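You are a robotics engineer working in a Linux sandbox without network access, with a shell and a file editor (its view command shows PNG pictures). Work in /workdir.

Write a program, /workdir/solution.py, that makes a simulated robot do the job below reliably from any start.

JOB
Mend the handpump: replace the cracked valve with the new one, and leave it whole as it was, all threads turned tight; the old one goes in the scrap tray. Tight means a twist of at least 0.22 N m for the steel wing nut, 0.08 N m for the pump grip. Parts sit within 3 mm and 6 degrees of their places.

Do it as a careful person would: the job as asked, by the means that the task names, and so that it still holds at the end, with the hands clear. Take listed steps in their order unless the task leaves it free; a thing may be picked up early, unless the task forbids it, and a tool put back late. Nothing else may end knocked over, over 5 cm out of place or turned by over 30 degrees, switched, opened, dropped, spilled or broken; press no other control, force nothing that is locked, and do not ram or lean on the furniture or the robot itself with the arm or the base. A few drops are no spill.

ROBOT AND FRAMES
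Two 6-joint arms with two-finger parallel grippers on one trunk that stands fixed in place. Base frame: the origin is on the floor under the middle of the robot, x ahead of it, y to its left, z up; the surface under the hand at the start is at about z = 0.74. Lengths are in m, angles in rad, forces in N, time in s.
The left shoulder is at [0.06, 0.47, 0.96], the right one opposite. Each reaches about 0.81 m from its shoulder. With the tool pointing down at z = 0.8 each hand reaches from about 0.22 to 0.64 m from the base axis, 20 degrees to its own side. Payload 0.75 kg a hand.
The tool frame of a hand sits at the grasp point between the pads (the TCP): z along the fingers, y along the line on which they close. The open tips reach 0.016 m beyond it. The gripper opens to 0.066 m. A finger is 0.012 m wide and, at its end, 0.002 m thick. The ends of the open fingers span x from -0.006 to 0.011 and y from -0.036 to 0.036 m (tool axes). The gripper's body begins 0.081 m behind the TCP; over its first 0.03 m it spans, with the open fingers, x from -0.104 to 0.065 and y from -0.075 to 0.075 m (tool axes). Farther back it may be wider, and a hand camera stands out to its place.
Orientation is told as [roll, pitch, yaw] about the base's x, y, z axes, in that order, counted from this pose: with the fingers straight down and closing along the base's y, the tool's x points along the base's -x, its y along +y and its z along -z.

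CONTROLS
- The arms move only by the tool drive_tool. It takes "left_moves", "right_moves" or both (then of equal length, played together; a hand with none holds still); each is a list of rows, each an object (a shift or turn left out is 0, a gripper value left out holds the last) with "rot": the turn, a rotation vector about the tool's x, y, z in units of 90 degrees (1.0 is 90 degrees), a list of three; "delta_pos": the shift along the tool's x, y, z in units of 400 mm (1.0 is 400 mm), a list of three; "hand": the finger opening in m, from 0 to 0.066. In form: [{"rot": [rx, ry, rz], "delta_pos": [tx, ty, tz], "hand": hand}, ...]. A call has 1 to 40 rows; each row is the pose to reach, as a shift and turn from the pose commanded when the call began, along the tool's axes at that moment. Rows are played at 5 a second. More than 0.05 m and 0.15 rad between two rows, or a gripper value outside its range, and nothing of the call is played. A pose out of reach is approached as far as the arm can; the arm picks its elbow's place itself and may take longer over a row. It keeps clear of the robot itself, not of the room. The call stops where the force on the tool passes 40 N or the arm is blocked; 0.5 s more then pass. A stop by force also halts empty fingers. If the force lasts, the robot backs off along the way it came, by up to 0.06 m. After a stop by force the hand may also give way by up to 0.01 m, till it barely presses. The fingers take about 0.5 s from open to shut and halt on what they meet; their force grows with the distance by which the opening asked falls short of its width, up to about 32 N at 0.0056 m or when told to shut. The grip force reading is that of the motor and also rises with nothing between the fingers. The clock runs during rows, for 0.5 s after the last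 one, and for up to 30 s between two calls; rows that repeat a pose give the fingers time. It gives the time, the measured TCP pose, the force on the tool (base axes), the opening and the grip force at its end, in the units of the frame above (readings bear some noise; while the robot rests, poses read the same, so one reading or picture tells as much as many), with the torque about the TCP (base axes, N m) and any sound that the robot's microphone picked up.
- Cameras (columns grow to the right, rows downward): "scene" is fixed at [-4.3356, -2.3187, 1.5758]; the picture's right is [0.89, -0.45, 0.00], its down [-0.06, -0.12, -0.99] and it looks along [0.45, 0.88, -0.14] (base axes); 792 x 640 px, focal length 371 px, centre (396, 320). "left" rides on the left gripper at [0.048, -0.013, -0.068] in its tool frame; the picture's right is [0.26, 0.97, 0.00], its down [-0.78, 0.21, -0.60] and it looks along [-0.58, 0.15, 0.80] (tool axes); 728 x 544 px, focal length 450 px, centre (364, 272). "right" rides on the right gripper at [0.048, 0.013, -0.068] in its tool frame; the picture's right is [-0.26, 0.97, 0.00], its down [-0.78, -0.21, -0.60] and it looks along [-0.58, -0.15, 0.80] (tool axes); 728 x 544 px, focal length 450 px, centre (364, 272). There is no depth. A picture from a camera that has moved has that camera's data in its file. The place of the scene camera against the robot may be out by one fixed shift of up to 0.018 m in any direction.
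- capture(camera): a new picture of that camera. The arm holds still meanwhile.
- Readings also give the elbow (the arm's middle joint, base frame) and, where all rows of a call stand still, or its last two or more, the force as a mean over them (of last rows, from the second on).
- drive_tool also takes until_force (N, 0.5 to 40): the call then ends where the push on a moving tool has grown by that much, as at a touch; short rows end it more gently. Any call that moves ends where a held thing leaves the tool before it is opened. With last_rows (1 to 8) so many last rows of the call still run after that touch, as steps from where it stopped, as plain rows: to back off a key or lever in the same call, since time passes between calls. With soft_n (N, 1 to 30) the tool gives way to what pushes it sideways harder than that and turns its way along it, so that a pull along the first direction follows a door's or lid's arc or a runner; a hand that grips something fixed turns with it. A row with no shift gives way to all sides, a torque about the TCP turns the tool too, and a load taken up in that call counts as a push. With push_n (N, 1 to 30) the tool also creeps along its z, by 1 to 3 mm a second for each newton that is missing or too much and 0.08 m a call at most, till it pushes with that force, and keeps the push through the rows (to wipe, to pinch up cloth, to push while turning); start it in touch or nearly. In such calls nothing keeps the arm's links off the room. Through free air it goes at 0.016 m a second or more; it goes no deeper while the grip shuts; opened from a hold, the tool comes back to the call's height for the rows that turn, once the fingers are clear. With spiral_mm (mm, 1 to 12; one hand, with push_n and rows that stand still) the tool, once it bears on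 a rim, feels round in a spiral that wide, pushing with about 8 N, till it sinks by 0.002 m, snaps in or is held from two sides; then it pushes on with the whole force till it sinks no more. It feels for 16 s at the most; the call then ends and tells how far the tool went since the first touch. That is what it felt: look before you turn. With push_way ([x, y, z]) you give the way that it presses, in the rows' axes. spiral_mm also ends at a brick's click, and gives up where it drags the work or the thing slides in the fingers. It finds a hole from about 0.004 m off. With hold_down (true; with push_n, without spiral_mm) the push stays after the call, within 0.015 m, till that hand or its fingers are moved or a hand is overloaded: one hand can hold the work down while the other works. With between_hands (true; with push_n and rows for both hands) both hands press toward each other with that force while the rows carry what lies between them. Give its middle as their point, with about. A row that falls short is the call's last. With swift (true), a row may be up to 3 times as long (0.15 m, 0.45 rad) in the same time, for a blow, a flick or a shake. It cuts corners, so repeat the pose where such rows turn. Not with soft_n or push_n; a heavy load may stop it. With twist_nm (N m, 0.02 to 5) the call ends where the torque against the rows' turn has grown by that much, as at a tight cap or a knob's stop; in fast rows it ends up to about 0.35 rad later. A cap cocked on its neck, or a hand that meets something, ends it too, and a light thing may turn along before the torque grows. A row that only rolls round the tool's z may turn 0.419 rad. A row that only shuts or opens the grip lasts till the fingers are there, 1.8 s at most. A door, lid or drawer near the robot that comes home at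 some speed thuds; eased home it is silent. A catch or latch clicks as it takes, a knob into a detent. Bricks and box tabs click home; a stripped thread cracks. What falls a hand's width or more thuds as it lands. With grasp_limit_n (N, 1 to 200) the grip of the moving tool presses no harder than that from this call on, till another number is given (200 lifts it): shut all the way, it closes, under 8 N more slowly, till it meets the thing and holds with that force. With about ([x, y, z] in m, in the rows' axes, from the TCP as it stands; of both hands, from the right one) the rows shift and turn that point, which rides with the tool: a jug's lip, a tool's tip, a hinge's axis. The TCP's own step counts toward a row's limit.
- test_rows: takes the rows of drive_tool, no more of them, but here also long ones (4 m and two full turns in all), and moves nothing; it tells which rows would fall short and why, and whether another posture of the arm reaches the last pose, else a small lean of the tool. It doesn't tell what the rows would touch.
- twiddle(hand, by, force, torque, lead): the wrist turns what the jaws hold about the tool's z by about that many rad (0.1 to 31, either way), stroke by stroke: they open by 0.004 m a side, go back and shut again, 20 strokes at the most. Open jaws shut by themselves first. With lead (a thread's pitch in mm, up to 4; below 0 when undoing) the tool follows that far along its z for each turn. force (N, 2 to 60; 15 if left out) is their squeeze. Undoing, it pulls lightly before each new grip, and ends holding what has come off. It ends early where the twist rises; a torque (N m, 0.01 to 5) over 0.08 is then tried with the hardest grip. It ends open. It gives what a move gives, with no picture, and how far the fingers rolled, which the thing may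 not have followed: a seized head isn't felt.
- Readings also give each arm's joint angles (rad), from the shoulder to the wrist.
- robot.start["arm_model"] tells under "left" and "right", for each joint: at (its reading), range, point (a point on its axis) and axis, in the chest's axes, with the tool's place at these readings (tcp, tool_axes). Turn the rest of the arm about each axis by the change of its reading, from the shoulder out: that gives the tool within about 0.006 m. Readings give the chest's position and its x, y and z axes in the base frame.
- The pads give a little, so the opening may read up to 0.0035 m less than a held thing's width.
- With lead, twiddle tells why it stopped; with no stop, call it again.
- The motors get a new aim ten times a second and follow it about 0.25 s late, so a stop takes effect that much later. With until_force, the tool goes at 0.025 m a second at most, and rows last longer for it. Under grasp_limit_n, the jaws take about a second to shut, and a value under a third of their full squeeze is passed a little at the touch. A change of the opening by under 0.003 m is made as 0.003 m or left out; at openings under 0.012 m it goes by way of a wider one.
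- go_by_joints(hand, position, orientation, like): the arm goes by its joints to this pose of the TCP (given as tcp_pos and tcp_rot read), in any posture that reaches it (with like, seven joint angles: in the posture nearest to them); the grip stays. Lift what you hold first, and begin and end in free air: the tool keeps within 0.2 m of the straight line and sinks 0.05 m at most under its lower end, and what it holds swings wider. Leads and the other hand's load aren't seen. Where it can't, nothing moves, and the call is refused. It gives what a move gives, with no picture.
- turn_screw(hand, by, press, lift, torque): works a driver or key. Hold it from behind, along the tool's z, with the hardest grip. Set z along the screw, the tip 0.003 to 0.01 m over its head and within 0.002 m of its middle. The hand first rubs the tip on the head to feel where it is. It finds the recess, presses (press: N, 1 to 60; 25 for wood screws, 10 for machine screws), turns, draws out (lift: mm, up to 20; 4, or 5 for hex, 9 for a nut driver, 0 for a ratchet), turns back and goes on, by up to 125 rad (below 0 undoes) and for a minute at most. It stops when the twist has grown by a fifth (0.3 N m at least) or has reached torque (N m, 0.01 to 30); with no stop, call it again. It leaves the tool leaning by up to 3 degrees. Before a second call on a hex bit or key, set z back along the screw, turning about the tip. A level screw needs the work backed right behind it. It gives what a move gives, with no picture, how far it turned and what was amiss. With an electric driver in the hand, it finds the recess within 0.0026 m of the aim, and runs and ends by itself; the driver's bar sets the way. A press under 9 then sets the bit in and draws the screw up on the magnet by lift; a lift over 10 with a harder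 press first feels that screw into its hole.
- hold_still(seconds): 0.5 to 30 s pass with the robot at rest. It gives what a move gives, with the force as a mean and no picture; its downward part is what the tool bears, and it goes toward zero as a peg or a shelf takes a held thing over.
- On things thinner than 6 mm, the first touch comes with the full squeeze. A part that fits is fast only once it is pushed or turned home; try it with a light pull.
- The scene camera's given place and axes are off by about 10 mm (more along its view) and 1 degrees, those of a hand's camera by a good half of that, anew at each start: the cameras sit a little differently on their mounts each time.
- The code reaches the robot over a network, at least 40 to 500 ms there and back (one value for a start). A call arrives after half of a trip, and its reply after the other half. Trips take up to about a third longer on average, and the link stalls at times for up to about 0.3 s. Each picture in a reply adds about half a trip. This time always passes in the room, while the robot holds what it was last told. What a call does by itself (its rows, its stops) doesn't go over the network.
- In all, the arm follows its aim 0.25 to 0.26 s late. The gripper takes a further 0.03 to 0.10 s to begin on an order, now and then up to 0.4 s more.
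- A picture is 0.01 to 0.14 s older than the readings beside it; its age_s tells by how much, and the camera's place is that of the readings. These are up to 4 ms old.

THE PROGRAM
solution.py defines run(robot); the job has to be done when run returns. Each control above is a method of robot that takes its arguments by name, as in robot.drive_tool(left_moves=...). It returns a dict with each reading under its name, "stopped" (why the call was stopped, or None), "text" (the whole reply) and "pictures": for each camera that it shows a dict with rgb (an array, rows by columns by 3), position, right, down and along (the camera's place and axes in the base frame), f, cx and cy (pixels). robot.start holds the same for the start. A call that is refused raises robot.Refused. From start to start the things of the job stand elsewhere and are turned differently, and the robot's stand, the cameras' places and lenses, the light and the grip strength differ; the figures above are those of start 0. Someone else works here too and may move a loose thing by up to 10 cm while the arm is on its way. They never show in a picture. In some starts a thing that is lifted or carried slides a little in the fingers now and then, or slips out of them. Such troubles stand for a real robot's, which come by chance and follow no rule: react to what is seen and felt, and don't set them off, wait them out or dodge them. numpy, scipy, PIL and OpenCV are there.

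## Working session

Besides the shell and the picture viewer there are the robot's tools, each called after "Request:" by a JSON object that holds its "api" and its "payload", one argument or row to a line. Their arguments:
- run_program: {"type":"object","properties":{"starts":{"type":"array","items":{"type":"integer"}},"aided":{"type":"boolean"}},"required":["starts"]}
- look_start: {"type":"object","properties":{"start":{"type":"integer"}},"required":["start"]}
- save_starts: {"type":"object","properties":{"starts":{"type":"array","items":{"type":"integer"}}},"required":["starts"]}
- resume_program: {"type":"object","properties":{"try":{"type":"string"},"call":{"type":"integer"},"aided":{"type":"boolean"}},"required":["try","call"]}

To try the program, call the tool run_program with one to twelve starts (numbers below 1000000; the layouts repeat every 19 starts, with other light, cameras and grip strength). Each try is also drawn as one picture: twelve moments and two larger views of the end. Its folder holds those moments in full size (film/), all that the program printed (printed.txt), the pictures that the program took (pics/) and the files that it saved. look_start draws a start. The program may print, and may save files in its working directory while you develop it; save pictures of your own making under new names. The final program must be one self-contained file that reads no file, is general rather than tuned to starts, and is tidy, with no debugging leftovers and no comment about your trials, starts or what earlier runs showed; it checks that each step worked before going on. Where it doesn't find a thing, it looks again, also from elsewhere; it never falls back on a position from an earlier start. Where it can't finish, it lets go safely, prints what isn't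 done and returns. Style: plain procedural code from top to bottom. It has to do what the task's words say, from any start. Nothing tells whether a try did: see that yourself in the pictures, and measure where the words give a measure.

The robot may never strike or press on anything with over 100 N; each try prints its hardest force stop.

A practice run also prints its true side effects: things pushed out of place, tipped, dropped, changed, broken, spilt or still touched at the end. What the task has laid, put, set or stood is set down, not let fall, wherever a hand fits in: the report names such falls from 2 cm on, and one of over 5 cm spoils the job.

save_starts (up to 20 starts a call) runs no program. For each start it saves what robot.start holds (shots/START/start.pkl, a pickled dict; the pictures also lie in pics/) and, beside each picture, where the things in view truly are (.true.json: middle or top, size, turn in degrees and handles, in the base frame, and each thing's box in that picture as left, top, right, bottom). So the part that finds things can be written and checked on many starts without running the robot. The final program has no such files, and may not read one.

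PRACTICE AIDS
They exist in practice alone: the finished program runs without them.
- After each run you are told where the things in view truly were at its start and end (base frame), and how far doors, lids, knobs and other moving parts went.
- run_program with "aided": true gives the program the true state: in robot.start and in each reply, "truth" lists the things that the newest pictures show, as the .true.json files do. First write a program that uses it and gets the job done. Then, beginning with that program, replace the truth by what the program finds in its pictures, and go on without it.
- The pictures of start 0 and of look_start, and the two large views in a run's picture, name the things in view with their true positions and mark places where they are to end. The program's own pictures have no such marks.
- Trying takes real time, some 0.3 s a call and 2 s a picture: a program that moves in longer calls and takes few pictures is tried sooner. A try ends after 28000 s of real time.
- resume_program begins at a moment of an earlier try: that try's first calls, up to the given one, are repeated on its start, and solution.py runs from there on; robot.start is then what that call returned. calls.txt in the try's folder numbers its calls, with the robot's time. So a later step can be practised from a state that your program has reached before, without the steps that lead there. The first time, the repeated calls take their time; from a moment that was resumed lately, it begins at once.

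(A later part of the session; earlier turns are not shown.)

```bash
cd /workdir; cat dev/p45_paths.py dev/p60_things.py; cat dev/x5.py dev/x0.py dev/dev_hooks.py
```

```text
# ---------------------------------------------------------------- keeping clear of things

WORK_AREA = (0.78, -0.42)  # farther ahead or to the right, where other things may stand, the hands keep high
PLATFORM = (0.182, 0.855)  # how far the robot's own body reaches ahead and up


def hand_solids(arm, gap):
    """What the hand takes up, in the tool's frame."""
    side = np.sign(arm["mount"][1, 3])
    solids = [block((-0.029, -0.076, -0.105), (0.027, 0.076, -0.081), "black"),
              block((0.02, 0.013 * side - 0.012, -0.088), (0.065, 0.013 * side + 0.012, -0.065), "black"),
              block((-0.104, -0.023, -0.135), (-0.055, 0.023, -0.09), "black"),
              block((-0.055, -0.02, -0.14), (0.025, 0.02, -0.1), "black"),
              drum((0, 0, -0.22), (0, 0, -0.14), 0.044, "black")]
    for way in (-1, 1):
        ys = sorted([way * (gap / 2 + 0.004), way * (gap / 2 + 0.03)])
        solids += [finger_piece(gap, way, 0.0, 0.062), block((-0.029, ys[0], -0.081), (0.03, ys[1], -0.0455), "black")]
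    return solids


def new_thing(solids, at=None):
    return dict(solids=solids, skin=skin(solids), at=at, holder=None, in_hand=None)


def place_of(thing):
    """A thing's pose, or None if it is not known."""
    return hand_at(thing["holder"]) @ thing["in_hand"] if thing["holder"] else thing["at"]


def note_place(thing, at):
    if thing["holder"]:
        thing["in_hand"] = inverse(hand_at(thing["holder"])) @ at
    else:
        thing["at"] = at


def held_by(arm):
    return [thing for thing in arm["things"].values() if thing["holder"] is arm]


def count_as_held(arm, names):
    for name in names:
        thing = arm["things"][name]
        thing.update(holder=arm, in_hand=inverse(hand_at(arm)) @ thing["at"])
    arm["width"] = arm["gap"]


def count_as_let_go(arm):
    for thing in held_by(arm):
        thing.update(at=place_of(thing), holder=None)
    arm["load"] = 0.0


def at_home(things, name, within=0.003):
    at = place_of(things[name])
    return at is not None and np.linalg.norm(at[:3, 3] - HOMES[name]) < within and not things[name]["holder"]


def clearance_test(arm, gap, without=()):
    """A function that tells how much room the forearm, the hand and its load have at given joint angles."""
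    other = arm["other"]
    cloud = np.vstack([apply(hand_at(other), skin(hand_solids(other, other["gap"]), 0.02))] +
                      [apply(place_of(thing), thing["skin"]) for name, thing in arm["things"].items()
                       if place_of(thing) is not None and thing["holder"] is not arm and name not in without])
    solids = hand_solids(arm, gap)
    for thing in held_by(arm):
        solids += moved(thing["solids"], thing["in_hand"])
    corners, tall = skin(solids, 0.05), cloud[cloud[:, 2] > 0.08][::3]

    def room(joints):
        tool, points, _ = chain(arm, joints + arm["offsets"])
        hand = arm["base"] @ tool
        local = apply(inverse(hand), cloud)
        near = ((local > corners.min(0) - 0.03) & (local < corners.max(0) + 0.03)).all(1)
        x, y, z = apply(tool, corners).T
        heights = apply(hand, corners)[:, 2] - arm["floor"]
        forearm = [drum(*apply(arm["base"], points[2:4]), 0.04, "black")]
        beyond = np.maximum(np.minimum(WORK_AREA[0] - x, y - WORK_AREA[1]), z - BENCH_HEIGHT - 0.28)
        body = (np.vstack([apply(tool, corners), apply(chain(arm, joints)[0], corners)])[:, ::2] - PLATFORM).max(1)
        return min(0.03, distance_to(solids, local[near]), distance_to(forearm, tall), beyond.min(), body.min(),
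                   heights[corners[:, 2] < -0.04].min(), heights.min() + 0.015)

    return room


def raised(arm, hand, height):
    """Joint angles for the pose at another height, drawn in towards the shoulder as far as need be."""
    inward = -np.array([np.cos(bearing(arm, hand[:3, 3])), np.sin(bearing(arm, hand[:3, 3])), 0])
    for back in np.arange(0, 0.2, 0.01):
        joints = joints_for(arm, pose((height - hand[2, 3]) * UP + back * inward) @ hand)
        if joints is not None:
            return joints
    return None


def rows_between(arm, start, end, pace):
    """A smooth run of joint angles from one posture to another."""
    marks = [hand_at(arm, start + share * (end - start)) for share in np.linspace(0, 1, 5)]
    shift, angle = 4 * np.max([apart(a, b) for a, b in zip(marks, marks[1:])], axis=0)
    count = int(np.ceil(max(shift / 0.03, angle / 0.105, np.abs(end - start).max() / 0.16, 0.1) / pace))
    return [start + share * (end - start) for share in eased(count)]


def route(arm, goal):
    """The quickest way with room to a posture, by way of postures above and beside its two ends."""
    room = clearance_test(arm, max(arm["gap"], arm["grip"]))
    marks = [arm["joints"], goal]
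    ends, rooms = [hand_at(arm, mark) for mark in marks], [room(mark) for mark in marks]
    top = max(end[2, 3] for end in ends)
    for end in ends:
        marks += [raised(arm, end, top + more) for more in (0.0, 0.03, 0.06, 0.1, 0.15, 0.2, 0.26)]
        marks += [raised(arm, pose([x, y, 0]) @ end, height) for x, y in ((-0.06, 0), (0.06, 0), (0, -0.06), (0, 0.06))
                  for height in (end[2, 3] + 0.01, top + 0.06, top + 0.15)]
    marks = [mark for mark in marks if mark is not None]
    hands = [hand_at(arm, mark) for mark in marks]

    def length(one, other):
        return max(np.linalg.norm((hands[one] - hands[other])[:3, 3]) / 0.03, np.abs(marks[one] - marks[other]).max() / 0.13)

    def lack_of_room(one, other):
        lack = 0.0
        for share in sorted(np.linspace(1, 0, int(2.5 * length(one, other)) + 1, endpoint=False), key=lambda s: 7 * s % 1):
            joints = marks[one] + share * (marks[other] - marks[one])
            here, away = room(joints), np.array([apart(hand_at(arm, joints), end)[0] for end in ends])
            if here < min(0.006, *(rooms + 0.03 * away - 0.003)):
                return np.inf
            lack = max(lack, min(0.02, *(rooms + 0.12 * away - 0.003)) - here)
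        return lack

    queue, reached = [(0.0, 0.0, 0, 0, 0.0)], {}
    while queue and 1 not in reached:
        estimate, cost, mark, before, lack = heapq.heappop(queue)
        if mark in reached or estimate == np.inf:
            continue
        if lack < 0:
            lack = lack_of_room(before, mark)
            heapq.heappush(queue, (estimate + 800 * lack, cost + 800 * lack, mark, before, lack))
            continue
        reached[mark] = before, lack
        for other in set(range(len(marks))) - set(reached):
            further = cost + length(mark, other) + 1.5
            heapq.heappush(queue, (further + length(other, 1), further, other, mark, -1.0))
    if 1 not in reached:
        raise Trouble(f"there is no free way for the {arm['side']} arm")
    path, mark = [], 1
    while mark:
        before, lack = reached[mark]
        path, mark = rows_between(arm, marks[before], marks[mark], 0.6 if lack > 0.003 else 1.0) + path, before
        note("   leg", hands[mark][:3, 3], round(lack, 4))  #dev
    return path


def go(arm, hand, gap=None):
    """Go to a pose, round whatever stands in the way. The fingers open to a gap at once if there is room, else at the end."""
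    if gap is not None and (gap < arm["grip"] or clearance_test(arm, gap)(arm["joints"]) > 0.008):
        arm["grip"] = gap
    for _ in range(2):
        if send(arm, follow(arm, route(arm, reach_for(arm, hand)))) and (gap in (None, arm["grip"]) or set_grip(arm, gap)):
            return
    arm["barred"].append(hand)
    raise Trouble(f"the {arm['side']} arm was stopped on its way")


def make_way(arm):
    """Draw the arm back to its own side."""
    rest = arm["base"] @ pose([0.3, 0.47 * np.sign(arm["shoulder"][1]), 1.1], tool_axes(0, 0))
    if apart(hand_at(arm), rest)[0] > 0.06:
        go(arm, rest)


def ease_of(joints):
    """Above zero where the joints keep well within their ranges."""
    return min((joints - JOINT_LOW - [0, 0, 0.12, 0, 0, 0]).min(), (JOINT_HIGH - joints).min(), joints[4] - 0.3)


def best_of(arm, options, gap, without=(), wanted=0.012):
    """Of options (cost, hand poses, ...), the best one whose poses are all in reach and clear of things.

    Its cost is raised for lack of room. None if there is no such option.
    """
    room, best = clearance_test(arm, gap, without), None
    for option in sorted(options, key=lambda option: option[0]):
        if best and option[0] >= best[0]:
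            break
        postures = [joints_for(arm, hand) for hand in option[1]]
        ease = min(-1 if joints is None else ease_of(joints) for joints in postures)
        barred = any((np.array(apart(hand, other)) < (0.02, 0.2)).all() for hand in option[1] for other in arm["barred"])
        least = min(room(joints) for joints in postures) if ease > 0 and not barred else 0
        cost = option[0] + 100 * max(wanted - least, 0) + 2 * max(0.15 - ease, 0)
        if least > 0.001 and (not best or cost < best[0]):
            best = (cost,) + option[1:]
    return best


# ---------------------------------------------------------------- finding things

STANDING = [0.004, 0.004, 0.1, 0.004, 0.004, 0.0005]  # how far a fit may turn and shift a thing that stands level
IN_FINGERS = [0.08, 0.08, 0.05, 0.003, 0.003, 0.002]
ANY_WAY = [0.1, 0.1, 0.1, 0.005, 0.005, 0.005]
PUMP_ROUND = [((0, 0, 0.12), 0.0), ((-0.06, -0.08, 0.02), 0.9), ((0.04, 0.1, 0.02), -0.9)]  # places to look at, and swings


def refit(arm, view, name, at, spread, reaches=(10, 5, 3), without=()):
    """Fit a thing that is about at this pose. Returns its pose and the share of its edges that match."""
    solids, behind = arm["things"][name]["solids"], scenery(arm, view, [name, *without])
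    pivot = apply(at, arm["things"][name]["skin"].mean(0))
    motion, share, count, _ = fit(view, moved(solids, at), view["camera"], pivot, spread, reaches, behind, 3.0)
    miss = tint_miss(view, moved(solids, motion @ at), view["camera"], behind)
    note("refit", name, round(share, 2), count, round(float(miss), 2), (motion @ at)[:3, 3] * 1000, "yaw", np.degrees(yaw_of(motion @ at)).round(1), "moved", (motion @ at - at)[:3, 3] * 1000, np.degrees(turn_vector(motion[:3, :3])))  #dev
    return motion @ at, share * (count > 45 and miss < 0.25)


def best_fit(arm, view, name, guesses, spread, reaches=(10, 5, 3), least=0.6, without=()):
    """Note where a thing is, if it fits the picture from one of the guesses. Tells whether it does."""
    at, share = None, 0.0
    for guess in guesses:
        if share < 0.75:
            at, share = max((at, share), refit(arm, view, name, guess, spread, reaches, without), key=lambda r: r[1])
    if share >= least:
        note_place(arm["things"][name], at)
    return share >= least


def open_bench(arm, view, without):
    """The pixels that no known thing takes up."""
    cells = stuff_map(view, scenery(arm, view, without), view["camera"], 8) == STUFFS.index("wood")
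    cells = cv2.erode(cells.astype(np.uint8), np.ones((2, 2), np.uint8))
    return cv2.resize(cells, tuple(int(n) for n in view["size"]), interpolation=cv2.INTER_NEAREST)


def tray_guesses(arm, view):
    """Poses of grey patches on the bench that have the size of the tray."""
    usable = open_bench(arm, view, ["tray"])
    tint = view["tint"][..., 0]
    grey = (tint > np.percentile(tint[usable > 0], 30) + 0.11) & (usable > 0)
    cell, corner = 0.002, view["camera"][:3, 3] * [1, 1, 0] + [-0.6, -0.6, 0.02]
    grid = corner + cell * np.dstack(np.meshgrid(np.arange(600), np.arange(600)) + (np.zeros((600, 600)),))
    plan = cv2.remap(grey.astype(np.uint8), project(view, view["camera"], grid).clip(-9, 9999).astype(np.float32), None,
                     cv2.INTER_NEAREST)
    plan = cv2.morphologyEx(cv2.morphologyEx(plan, cv2.MORPH_OPEN, np.ones((3, 3))), cv2.MORPH_CLOSE, np.ones((7, 7)))
    guesses = []
    for outline in cv2.findContours(plan, cv2.RETR_EXTERNAL, cv2.CHAIN_APPROX_SIMPLE)[0]:
        middle, sides, angle = cv2.minAreaRect(outline)
        if 0.085 < cell * min(sides) < 0.15 and 0.11 < cell * max(sides) < 0.18:
            guesses += [spun(np.radians(angle + more), [*(corner[:2] + cell * np.array(middle)), 0]) @ pose([x, y, 0])
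                        for x, y in 0.015 * np.array([(0, 0), (1, 0), (-1, 0), (0, 1), (0, -1)]) for more in (0, 90)]
    return guesses


def spot(arm, view, name, middle, radius):
    """Look for a thing that stands on the bench within this far of a place. Tells whether it is found."""
    thing = arm["things"][name]
    known = [] if thing["at"] is None else [spun(yaw_of(thing["at"]), thing["at"][:3, 3] * [1, 1, 0])]
    spread = STANDING[:5] + [arm["height_doubt"]]
    if best_fit(arm, view, name, known, spread, least=0.68):
        return True
    if name == "tray":
        return best_fit(arm, view, name, tray_guesses(arm, view), np.multiply(spread, [1, 1, 1, 3, 3, 1]), (16, 10, 5, 3), 0.65)
    yaws = np.radians(np.arange(0, 180, 12)) if name in NUTS else [yaw_of(known[0]) if known else 0.0]
    guesses = likely_places(view, thing["solids"], view["camera"], [spun(yaw) for yaw in yaws], np.asarray(middle), radius,
                            open_bench(arm, view, [name]))
    return best_fit(arm, view, name, guesses, spread, (6, 4, 3), least=0.62)


def bench_places(arm):
    """Places from which the arm can search its part of the bench."""
    left = np.sign(arm["shoulder"][1])
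    places = [(0.36, 0.0), (0.56, -0.12), (0.56, 0.12), (0.35, 0.22 * left), (0.56, 0.36 * left), (0.35, 0.45 * left)]
    return [apply(arm["base"], [x, y, BENCH_HEIGHT]) * [1, 1, 0] for x, y in places if y > WORK_AREA[1] + 0.1]


def find(arm, name, fallen=False):
    """Find a thing: round about where it was, then with both arms all over the bench. One that has fallen, on the pump too."""
    thing, plan = arm["things"][name], []
    if thing["at"] is not None:
        thing["at"] = spun(yaw_of(thing["at"]), thing["at"][:3, 3] * [1, 1, 0])
        plan += [(arm, thing["at"][:3, 3], swing) for swing in (0.0, 0.9, -0.9)]
    if fallen:
        left = arm if arm["side"] == "left" else arm["other"]
        plan[1:1] = [(left, np.array(place), swing) for place, swing in PUMP_ROUND]
    for swing in (0.0, 0.8, -0.8):
        plan += [(one, place, swing) for one in (arm, arm["other"]) for place in bench_places(one)]
    for looker, place, swing in plan:
        make_way(looker["other"])
        view = look_at(looker, place, 0.28, -0.15, swing)
        if view and spot(looker, view, name, place, 0.2):
            return
        if view:
            thing["at"] = None
        if view and fallen and spot_fallen(looker, view, name, place):
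            return
    raise Trouble(f"the {name} is not to be found")


def on_bench(thing):
    return thing["at"] is None or thing["at"][2, 3] < 0.012


def see_on_rod(arm, view, name):
    """Note a nut's height and turn on its rod. Tells whether it is there."""
    thing = arm["things"][name]
    spread = [0.01, 0.01, 0.2, 0.0007, 0.0007, 0.001]
    known = [] if on_bench(thing) else [spun(yaw_of(thing["at"]), [*HOMES[name][:2], thing["at"][2, 3]])]
    if best_fit(arm, view, name, known, spread, least=0.68):
        return True
    rests = [spun(yaw, (COVER_TOP + height) * UP) for yaw in np.radians(np.arange(0, 180, 12)) for height in (0.001, 0.006)]
    guesses = likely_places(view, thing["solids"], view["camera"], rests, HOMES[name], 0.001, 1.0)
    return best_fit(arm, view, name, known + guesses, spread, (6, 4, 3), least=0.5)


def see_in_pump(arm, view, name):
    """Note how a part sits in the pump. Tells whether it is there."""
    sight_pump(arm, view, without=[name])
    if name in NUTS:
        return see_on_rod(arm, view, name)
    home = spun(yaw_of(arm["things"][name]["at"]), HOMES[name])
    cocked = [about(HOMES[name] + 0.018 * way, 0.25 * np.cross(way, -UP), -0.002 * way) @ home
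              for way in (turn(angle * UP)[:, 0] for angle in np.arange(6) * np.pi / 3)]
    at, share = refit(arm, view, name, home, [0.02, 0.02, 0.01, 0.002, 0.002, 0.001])
    if share < 0.65 and best_fit(arm, view, name, cocked + [above(home, 0.007)], ANY_WAY, least=max(share + 0.2, 0.62)):
        return True
    if share > 0.45:
        arm["things"][name]["at"] = at
    return share > 0.45


def find_in_pump(arm, name):
    """Look whether a part is in the pump."""
    make_way(arm["other"])
    for swing in (0.0, 0.6, -0.6):
        view = look_at(arm, HOMES[name], 0.2, 0.0, swing)
        if view and see_in_pump(arm, view, name):
            return True
    return False




STEPS = STEPS[:3]

import pickle, time, io, traceback
np.set_printoptions(precision=2, suppress=True, linewidth=220)
_LOG = open("log.txt", "w")
_N = [0, 0]
def note(*a):
    print(*a, file=_LOG, flush=True)
def trace(arm, n):
    r = arm["reply"]; h = hand_at(arm)
    extra = [l for l in r["text"].split("\n") if not l.startswith(("left_", "right_", "chest", "time", "stops so far", "left joints", "right joints"))]
    note(f"   . {arm['side'][0]} t={r['time_s']} n={n} p={h[:3,3]*1000} gap={arm['gap']*1000:.1f} F={arm['force']} T={arm['torque']} lag={np.degrees(arm['aim']-arm['joints'])}", r["stopped"] or "", extra or "")
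def _dump(arm, name, light):
    class P(pickle.Pickler):
        def persistent_id(self, o):
            if o is arm["robot"]: return "robot"
            if isinstance(o, dict) and "text" in o and "stopped" in o: return "reply"
            if light and any(o is t["skin"] for t in arm["things"].values()): return "skin"
    with open(name, "wb") as f: P(f).dump(arm)
def _load(name, robot=None):
    class U(pickle.Unpickler):
        def persistent_load(self, k): return robot if k == "robot" else None
    return U(open(name, "rb")).load()
def keep(arm, view):
    _N[0] += 1
    _dump(arm, f"view{_N[0]:03d}.pkl", True)
    note(f"picture {_N[0]} {arm['side']} t={arm['reply']['time_s']}")
    for t in _N[1] or []:
        if "centre" in t and "crusher" not in t["name"]:
            note("      TRUTH", t["name"], t["centre"], "yaw", t["yaw"], "tilt", t["tilt"], t["foot_top_z"])
def spy(robot):
    cap = robot.capture
    def capture(**k):
        r = cap(**k); _N[1] = r.get("truth"); return r
    robot.capture = capture
def checkpoint(left, k):
    t = max(left["reply"]["time_s"], left["other"]["reply"]["time_s"])
    left["step"] = k
    _dump(left, f"state{k:02d}.pkl", False); note(f"===== checkpoint {k} t={t}")
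def restore(robot, name):
    left = _load(name, robot); r = robot.hold_still(seconds=0.5)
    for a in (left, left["other"]): read(a, r)
    for a in (left,left['other']): a.setdefault('barred',[])
    for k,S in SHAPES.items(): left['things'][k].update(solids=S,skin=skin(S))
    return left, left["other"]

RESUME = {}
def resumed(robot):
    if robot.start["time_s"] < 5: return None
    import glob
    for f in glob.glob(RESUME_FROM + "/state*.pkl"):
        L = _load(f, robot)
        if np.abs(np.delete(robot.start["left_joint angles"], 2) - L["joints"]).max() < 0.004 and L["step"] >= RESUME.get("min", 0):
            return restore(robot, f)[0], L["step"]
    raise RuntimeError("no state")
RESUME_FROM = "/workdir/runs/0[3-9][0-9]_start*"
```

```bash
cd /workdir; cat dev/p10_math.py | sed -n 1,66p; ls runs | tail -40 | tr '\n' ' '; for s in 044_start100 044_start104; do echo == $s; grep -E "^stroke|TRUTH.*nut|#####|^refit (left|right) nut" runs/$s/log.txt | cut -c1-150 | sed -n '/left wing nut/,/right wing nut/p' | head -42; done
```

```text
# ---------------------------------------------------------------- poses

UP = np.array([0.0, 0.0, 1.0])
FINGERS_DOWN = np.diag([-1.0, 1.0, -1.0])


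def turn(vector):
    return cv2.Rodrigues(np.array(vector, float))[0]


def turn_vector(matrix):
    return Rotation.from_matrix(matrix).as_rotvec()


def pose(place=(0, 0, 0), axes=None):
    out = np.eye(4)
    out[:3, 3] = place
    if axes is not None:
        out[:3, :3] = axes
    return out


def inverse(frame):
    return pose(-frame[:3, :3].T @ frame[:3, 3], frame[:3, :3].T)


def apply(frame, points):
    return np.asarray(points, float) @ frame[:3, :3].T + frame[:3, 3]


def about(pivot, vector, shift=(0, 0, 0)):
    """The motion that turns round a pivot and then shifts."""
    axes = turn(vector)
    pivot = np.asarray(pivot, float)
    return pose(pivot - axes @ pivot + shift, axes)


def unit(vector):
    vector = np.asarray(vector, float)
    return vector / np.maximum(np.linalg.norm(vector, axis=-1, keepdims=True), 1e-12)


def wrap(angle, period=2 * np.pi):
    return (angle + period / 2) % period - period / 2


def heading(vector):
    return np.arctan2(vector[1], vector[0])


def spun(angle, place=(0, 0, 0)):
    return pose(place, turn([0, 0, angle]))


def above(frame, height):
    return pose(height * UP) @ frame


def yaw_of(frame):
    return heading(frame[:3, 0])


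def tilt_of(frame):
    return np.arccos(np.clip(frame[2, 2], -1, 1))


044_start101 044_start102 044_start103 044_start104 044_start105 044_start106 044_start107 044_start108 044_start109 044_start110 044_start112 045_start200 045_start201 045_start202 045_start203 045_start204 045_start205 046_start300 046_start301 046_start302 046_start303 046_start304 046_start305 046_start306 046_start307 046_start308 046_start309 046_start310 046_start311 047_start301 047_start304 047_start305 047_start311 048_start305 049_start305 050_start305 051_start305 052_start305 053_start305 054_start311 == 044_start100
##### take off the left wing nut
      TRUTH steel wing nut [0.49, 0.26, 0.913] yaw -90.0 tilt 0 [0.902, 0.923]
      TRUTH steel wing nut [0.49, 0.14, 0.913] yaw -90.0 tilt 0 [0.902, 0.923]
refit left nut 0.82 134 0.04 [  0.41  59.94 161.82] yaw 0.2 moved [ 0.41 -0.06 -0.18] [0.1  0.32 0.22]
stroke left nut 178.0 height 0.44042419908493896 twist 0.04896200443590013
stroke left nut 180.0 height 1.0645522825078955 twist 0.04011727074684494
stroke left nut 180.0 height 1.6881308363783418 twist 0.028423141583911984
stroke left nut 180.0 height 2.312747479422342 twist 0.06981607726529088
stroke left nut 180.0 height 2.9369451059791807 twist 0.04978192408436835
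stroke left nut 180.0 height 3.561327076898885 twist 0.08037713890325296
stroke left nut 179.0 height 4.183845608437983 twist 0.09999793278222982
stroke left nut 180.0 height 4.809076744652897 twist 0.0795209955220353
stroke left nut 180.0 height 5.434166812113083 twist 0.04156657354942903
stroke left nut 180.0 height 6.057521506206781 twist 0.05136148751850535
stroke left nut 180.0 height 6.681388393177267 twist 0.08152071362455615
stroke left nut 180.0 height 7.305381437517048 twist 0.06173095001902964
stroke left nut 27.0 height 7.3995023711004215 twist 0.009458897766835282
      TRUTH steel wing nut [0.49, 0.26, 0.92] yaw -59.0 tilt 0 [0.909, 0.931]
      TRUTH steel wing nut [0.49, 0.14, 0.913] yaw -90.0 tilt 0 [0.902, 0.923]
refit left nut 0.8 154 0.07 [  0.12  60.14 169.29] yaw 31.2 moved [ 0.12  0.14 -0.11] [-0.04  0.14  9.12]
stroke left nut 147.0 height 7.4 twist 0.009120035834354138
stroke left nut 179.0 height 7.4 twist 0.038964473702823355
stroke left nut 33.0 height 7.4 twist 0.010203332737071859
stroke left nut 60.0 height 7.4 twist 0.050378999365591835
      TRUTH steel wing nut [0.49, 0.26, 0.92] yaw 12.0 tilt 0 [0.909, 0.931]
      TRUTH steel wing nut [0.49, 0.14, 0.913] yaw -90.0 tilt 0 [0.902, 0.923]
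refit left nut 0.95 227 0.07 [  0.03  59.85 169.21] yaw 101.4 moved [ 0.03 -0.15 -0.19] [ 0.01 -0.05 10.91]
      TRUTH steel wing nut [0.327, 0.27, 0.795] yaw -60.0 tilt 1 [0.785, 0.806]
      TRUTH steel wing nut [0.49, 0.14, 0.913] yaw -90.0 tilt 0 [0.902, 0.923]
refit left nut 0.64 127 0.17 [-163.42   69.63   44.71] yaw 29.6 moved [ 0.34 -0.65 -0.09] [ 0.48  0.55 -0.38]
refit left nut 0.5 101 0.18 [-162.43   67.88   43.63] yaw 28.2 moved [-1.12  1.77 -1.22] [ 4.68  3.48 -1.76]
refit left nut 0.66 134 0.17 [-164.32   70.63   46.08] yaw 30.0 moved [ 1.83 -3.7   0.12] [-9.6  -5.16 -0.01]
      TRUTH steel wing nut [0.327, 0.27, 0.751] yaw -60.0 tilt 0 [0.74, 0.762]
      TRUTH steel wing nut [0.49, 0.14, 0.913] yaw -90.0 tilt 0 [0.902, 0.923]
refit left nut 0.94 170 0.09 [-163.49   69.01   -0.11] yaw 29.6 moved [ 0.85 -1.58 -0.11] [-0.01  0.03 -0.56]
##### take off the right wing nut
##### screw on the left wing nut
      TRUTH steel wing nut [0.327, 0.27, 0.751] yaw -60.0 tilt 0 [0.74, 0.762]
      TRUTH steel wing nut [0.305, 0.199, 0.751] yaw 130.0 tilt 0 [0.74, 0.762]
refit left nut 0.86 179 0.12 [-163.23   69.3    -0.16] yaw 29.4 moved [ 0.26  0.29 -0.16] [-0.    0.02 -0.21]
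      TRUTH steel wing nut [0.489, 0.261, 0.938] yaw -29.0 tilt 0 [0.928, 0.949]
      TRUTH steel wing nut [0.305, 0.199, 0.751] yaw 130.0 tilt 0 [0.74, 0.762]
== 044_start104
##### take off the left wing nut
      TRUTH steel wing nut [0.49, 0.16, 0.913] yaw -90.0 tilt 0 [0.902, 0.923]
refit left nut 0.82 126 0.01 [  0.36  59.92 161.96] yaw 0.1 moved [ 0.36 -0.08 -0.04] [0.08 0.32 0.1 ]
stroke left nut 163.0 height 0.5296678925301284 twist 0.058375005656362486
stroke left nut 180.0 height 1.1530118437916497 twist 0.09976296786633908
stroke left nut 179.0 height 1.7762461633126199 twist 0.06947735723730844
stroke left nut 179.0 height 2.399430885575435 twist 0.07976543463525171
stroke left nut 179.0 height 3.0223678822063507 twist 0.04996041522317291
stroke left nut 180.0 height 3.6457052977594433 twist 0.06986671068637709
stroke left nut 179.0 height 4.268662025400931 twist 0.0817660853540685
stroke left nut 179.0 height 4.891798123349865 twist 0.04005285780077191
stroke left nut 179.0 height 5.514514080475578 twist 0.11039888880620984
stroke left nut 179.0 height 6.1376689976154974 twist 0.10119759946663427
stroke left nut 180.0 height 6.7614121810421866 twist 0.0515515162606079
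stroke left nut 179.0 height 7.384592288654923 twist 0.03921366639655784
      TRUTH steel wing nut [0.49, 0.16, 0.92] yaw -110.0 tilt 0 [0.909, 0.931]
refit left nut 0.92 184 0.03 [  0.14  60.37 169.48] yaw -20.6 moved [0.14 0.37 0.09] [-0.04  0.03  1.67]
stroke left nut 180.0 height 7.4 twist 0.00987432991512791
stroke left nut 180.0 height 7.4 twist 0.020113760493687512
      TRUTH steel wing nut [0.49, 0.16, 0.92] yaw -108.0 tilt 0 [0.909, 0.931]
      TRUTH steel wing nut [0.49, 0.04, 0.913] yaw -90.0 tilt 0 [0.902, 0.923]
refit left nut 0.91 163 0.05 [  0.52  59.69 169.28] yaw -19.0 moved [ 0.52 -0.31 -0.12] [ 0.05 -0.02  2.14]
      TRUTH steel wing nut [0.322, 0.17, 0.795] yaw -59.0 tilt 0 [0.785, 0.806]
refit left nut 0.66 131 0.21 [-168.22   69.64   44.67] yaw 30.5 moved [ 0.07  0.13 -0.47] [0.01 0.28 0.59]
refit left nut 0.43 80 0.21 [-167.3   68.    43.7] yaw 28.7 moved [-1.43  2.66 -1.3 ] [ 4.32  3.48 -1.26]
refit left nut 0.63 122 0.21 [-169.21   70.6    46.04] yaw 31.1 moved [ 1.41 -2.9  -0.42] [-9.81 -5.28  1.15]
      TRUTH steel wing nut [0.327, 0.169, 0.751] yaw -60.0 tilt 0 [0.74, 0.762]
refit left nut 0.93 176 0.16 [-163.51   69.01   -0.18] yaw 30.0 moved [-0.17  0.1  -0.18] [ 0.    0.03 -0.02]
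##### take off the right wing nut
##### screw on the left wing nut
      TRUTH steel wing nut [0.327, 0.169, 0.751] yaw -60.0 tilt 0 [0.74, 0.762]
      TRUTH steel wing nut [0.317, 0.097, 0.751] yaw 80.0 tilt 0 [0.74, 0.762]
refit left nut 0.92 167 0.17 [-163.22   68.65   -0.16] yaw 29.9 moved [ 0.3  -0.36 -0.16] [ 0.01  0.02 -0.08]
      TRUTH steel wing nut [0.49, 0.163, 0.937] yaw -21.0 tilt 0 [0.926, 0.948]
      TRUTH steel wing nut [0.317, 0.097, 0.751] yaw 80.0 tilt 0 [0.74, 0.762]
refit left nut 0.65 136 0.06 [  0.7   62.36 186.36] yaw 66.8 moved [ 0.79 -0.82  0.17] [-3.28 -0.69  6.94]
refit left nut 0.53 107 0.06 [  2.26  61.81 184.98] yaw 66.2 moved [-2.34  1.35 -0.42] [0.99 7.99 6.18]
refit left nut 0.65 129 0.06 [ -1.16  63.05 187.91] yaw 67.9 moved [ 3.31 -2.65 -0.4 ] [-5.9  -6.16  8.09]
      TRUTH steel wing nut [0.49, 0.16, 0.92] yaw -25.0 tilt 0 [0.909, 0.931]
      TRUTH steel wing nut [0.317, 0.097, 0.751] yaw 80.0 tilt 0 [0.74, 0.762]
refit left nut 0.83 163 0.03 [  0.38  59.76 169.07] yaw 64.8 moved [ 0.02  0.02 -0.54] [-0.47  0.83  4.87]
      TRUTH steel wing nut [0.49, 0.16, 0.92] yaw -25.0 tilt 0 [0.909, 0.931]
```

```bash
cd /workdir; mkdir -p dev/old/ctx_a && cp dev/p*.py dev/old/ctx_a/; cat dev/vis.py; cat dev/sub.py; grep -n "nut" dev/p25_parts.py; grep -n "ROD_TOP\|COVER_TOP" dev/p25_parts.py
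```

```text
import json,os,glob
here=os.path.dirname(os.path.abspath(__file__))
for f in ['p00_head.py','p10_math.py','p20_solids.py','p25_parts.py','p30_fit.py','p40_arm.py','p45_paths.py','p50_calib.py']+sorted(os.path.basename(f) for f in glob.glob(here+'/p[67]*.py')):
    exec(compile(open(os.path.join(here,f)).read(),f,'exec'))
np.set_printoptions(precision=4, suppress=True, linewidth=170)
def loadpic(path):
    c=json.load(open(path.replace('.png','.json'))); c['rgb']=cv2.imread(path)[...,::-1].copy()
    v=prepare(c); v['raw']=c['rgb']
    A=np.array([c['right'],c['down'],c['along']]).T
    u,_,w=np.linalg.svd(A)
    return v,pose(c['position'],u@w)
def overlay(view,solids,camera,scale=1,reach=3,crop=None,im=None):
    pts,px,n,a,b=visible_edges(view,solids,camera,4)
    off,clear=search_edges(view,px,n,a,b,reach)
    if im is None: im=cv2.resize(view['raw'][...,::-1],None,fx=scale,fy=scale,interpolation=cv2.INTER_CUBIC)
    for p,o,c in zip(px,off,clear):
        col=(0,255,0) if c>0 and abs(o)<1 else (0,255,255) if c>0 else (255,0,255)
        cv2.circle(im,tuple(int(x) for x in np.round(((p+.5)*scale-.5)*16)),14,col,-1,cv2.LINE_AA,4)
    return im
def sheet(ims,cols,path='/workdir/v/t.png',rot=True,scale=1):
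    ims=[cv2.rotate(i,cv2.ROTATE_180) if rot else i for i in ims]
    if scale!=1: ims=[cv2.resize(i,None,fx=scale,fy=scale,interpolation=cv2.INTER_AREA if scale<1 else cv2.INTER_CUBIC) for i in ims]
    while len(ims)%cols: ims.append(ims[0]*0)
    cv2.imwrite(path,np.vstack([np.hstack(ims[i:i+cols]) for i in range(0,len(ims),cols)]))
import pickle,glob
def _load(name):
    class U(pickle.Unpickler):
        def persistent_load(self,k): return None
    a=U(open(name,'rb')).load()
    for t in a.get('things',{}).values():
        if isinstance(t,dict) and t.get('skin',0) is None: t['skin']=_skin(t['solids'])
    if isinstance(a.get('things',{}).get('base'),dict): fresh(a['things'])
    return a
def fresh(T):
    for k,S in SHAPES.items(): T[k]['solids']=S
_sk={}
def _skin(s):
    k=pickle.dumps(s)
    if k not in _sk: _sk[k]=skin(s)
    return _sk[k]
def runviews(run):
    """views of a run: dict n -> (view, arm dict, camera in pump frame)"""
    d='/workdir/runs/'+run
    pk=sorted(glob.glob(d+'/view*.pkl')); out={}
    arms=[_load(p) for p in pk]
    pics=sorted(glob.glob(d+'/pics/*_left.png')+glob.glob(d+'/pics/*_right.png'),key=lambda f:int(os.path.basename(f).split('_')[0]))[-len(pk):]
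    for i,(a,f) in enumerate(zip(arms,pics)):
        out[i+1]=(f,a)
    return out
def rv(run,n,_c={}):
    if run not in _c: _c[run]=runviews(run)
    f,a=_c[run][n]; v,_=loadpic(f); v.update(joints=a['joints'],gap=a['gap'],file=f,camera=hand_at(a)@a['mount'])
    return v,a,hand_at(a)@a['mount']
def note(*a): pass
def trace(*a): pass
def keep(*a): pass
def sub(f,a,b,n=1):
    s=open('/workdir/dev/'+f).read(); assert s.count(a)>=1,(f,a); assert n==0 or s.count(a)==1,('many',f,a); open('/workdir/dev/'+f,'w').write(s.replace(a,b))
def cut(f,a,b,new):
    s=open('/workdir/dev/'+f).read(); i=s.index(a); j=s.index(b,i) if b else len(s); open('/workdir/dev/'+f,'w').write(s[:i]+new+s[j:])
46:# The loose parts have their origin in the middle of their underside. A nut's wings lie along y.
66:SHAPES = {"base": BASE, "barrel": BARREL + HEAD + SPOUT, "cover": COVER, "grip": PLUNGER, "left nut": NUT, "right nut": NUT,
68:NUTS = ("left nut", "right nut")
72:    "left nut": (0, ROD_Y, COVER_TOP), "right nut": (0, -ROD_Y, COVER_TOP),
77:GRIPS = {"left nut": NUT_GRIP, "right nut": NUT_GRIP, "old valve": VALVE_GRIP, "new valve": VALVE_GRIP,
6:ROD_TOP = 0.174
7:COVER_TOP = 0.162
20:    post(ROD_Y, SEAT_FLOOR, ROD_TOP, 0.0037, "steel"),
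21:    post(-ROD_Y, SEAT_FLOOR, ROD_TOP, 0.0037, "steel"),
33:    block((-0.0217, -0.074, 0.1532), (0.0217, 0.074, COVER_TOP), "blue"),
35:           (-0.0336, -0.013), (-0.0217, -0.026), (0.0217, -0.026)], 0.1532, COVER_TOP, "blue"),
36:    post(0, COVER_TOP, 0.174, 0.0107, "brass"),
37:    post(ROD_Y, 0.161, COVER_TOP + 0.0001, 0.0053, "black"),
38:    post(-ROD_Y, 0.161, COVER_TOP + 0.0001, 0.0053, "black"),
41:    post(0, COVER_TOP, 0.2, 0.0046, "steel"),
72:    "left nut": (0, ROD_Y, COVER_TOP), "right nut": (0, -ROD_Y, COVER_TOP),
```

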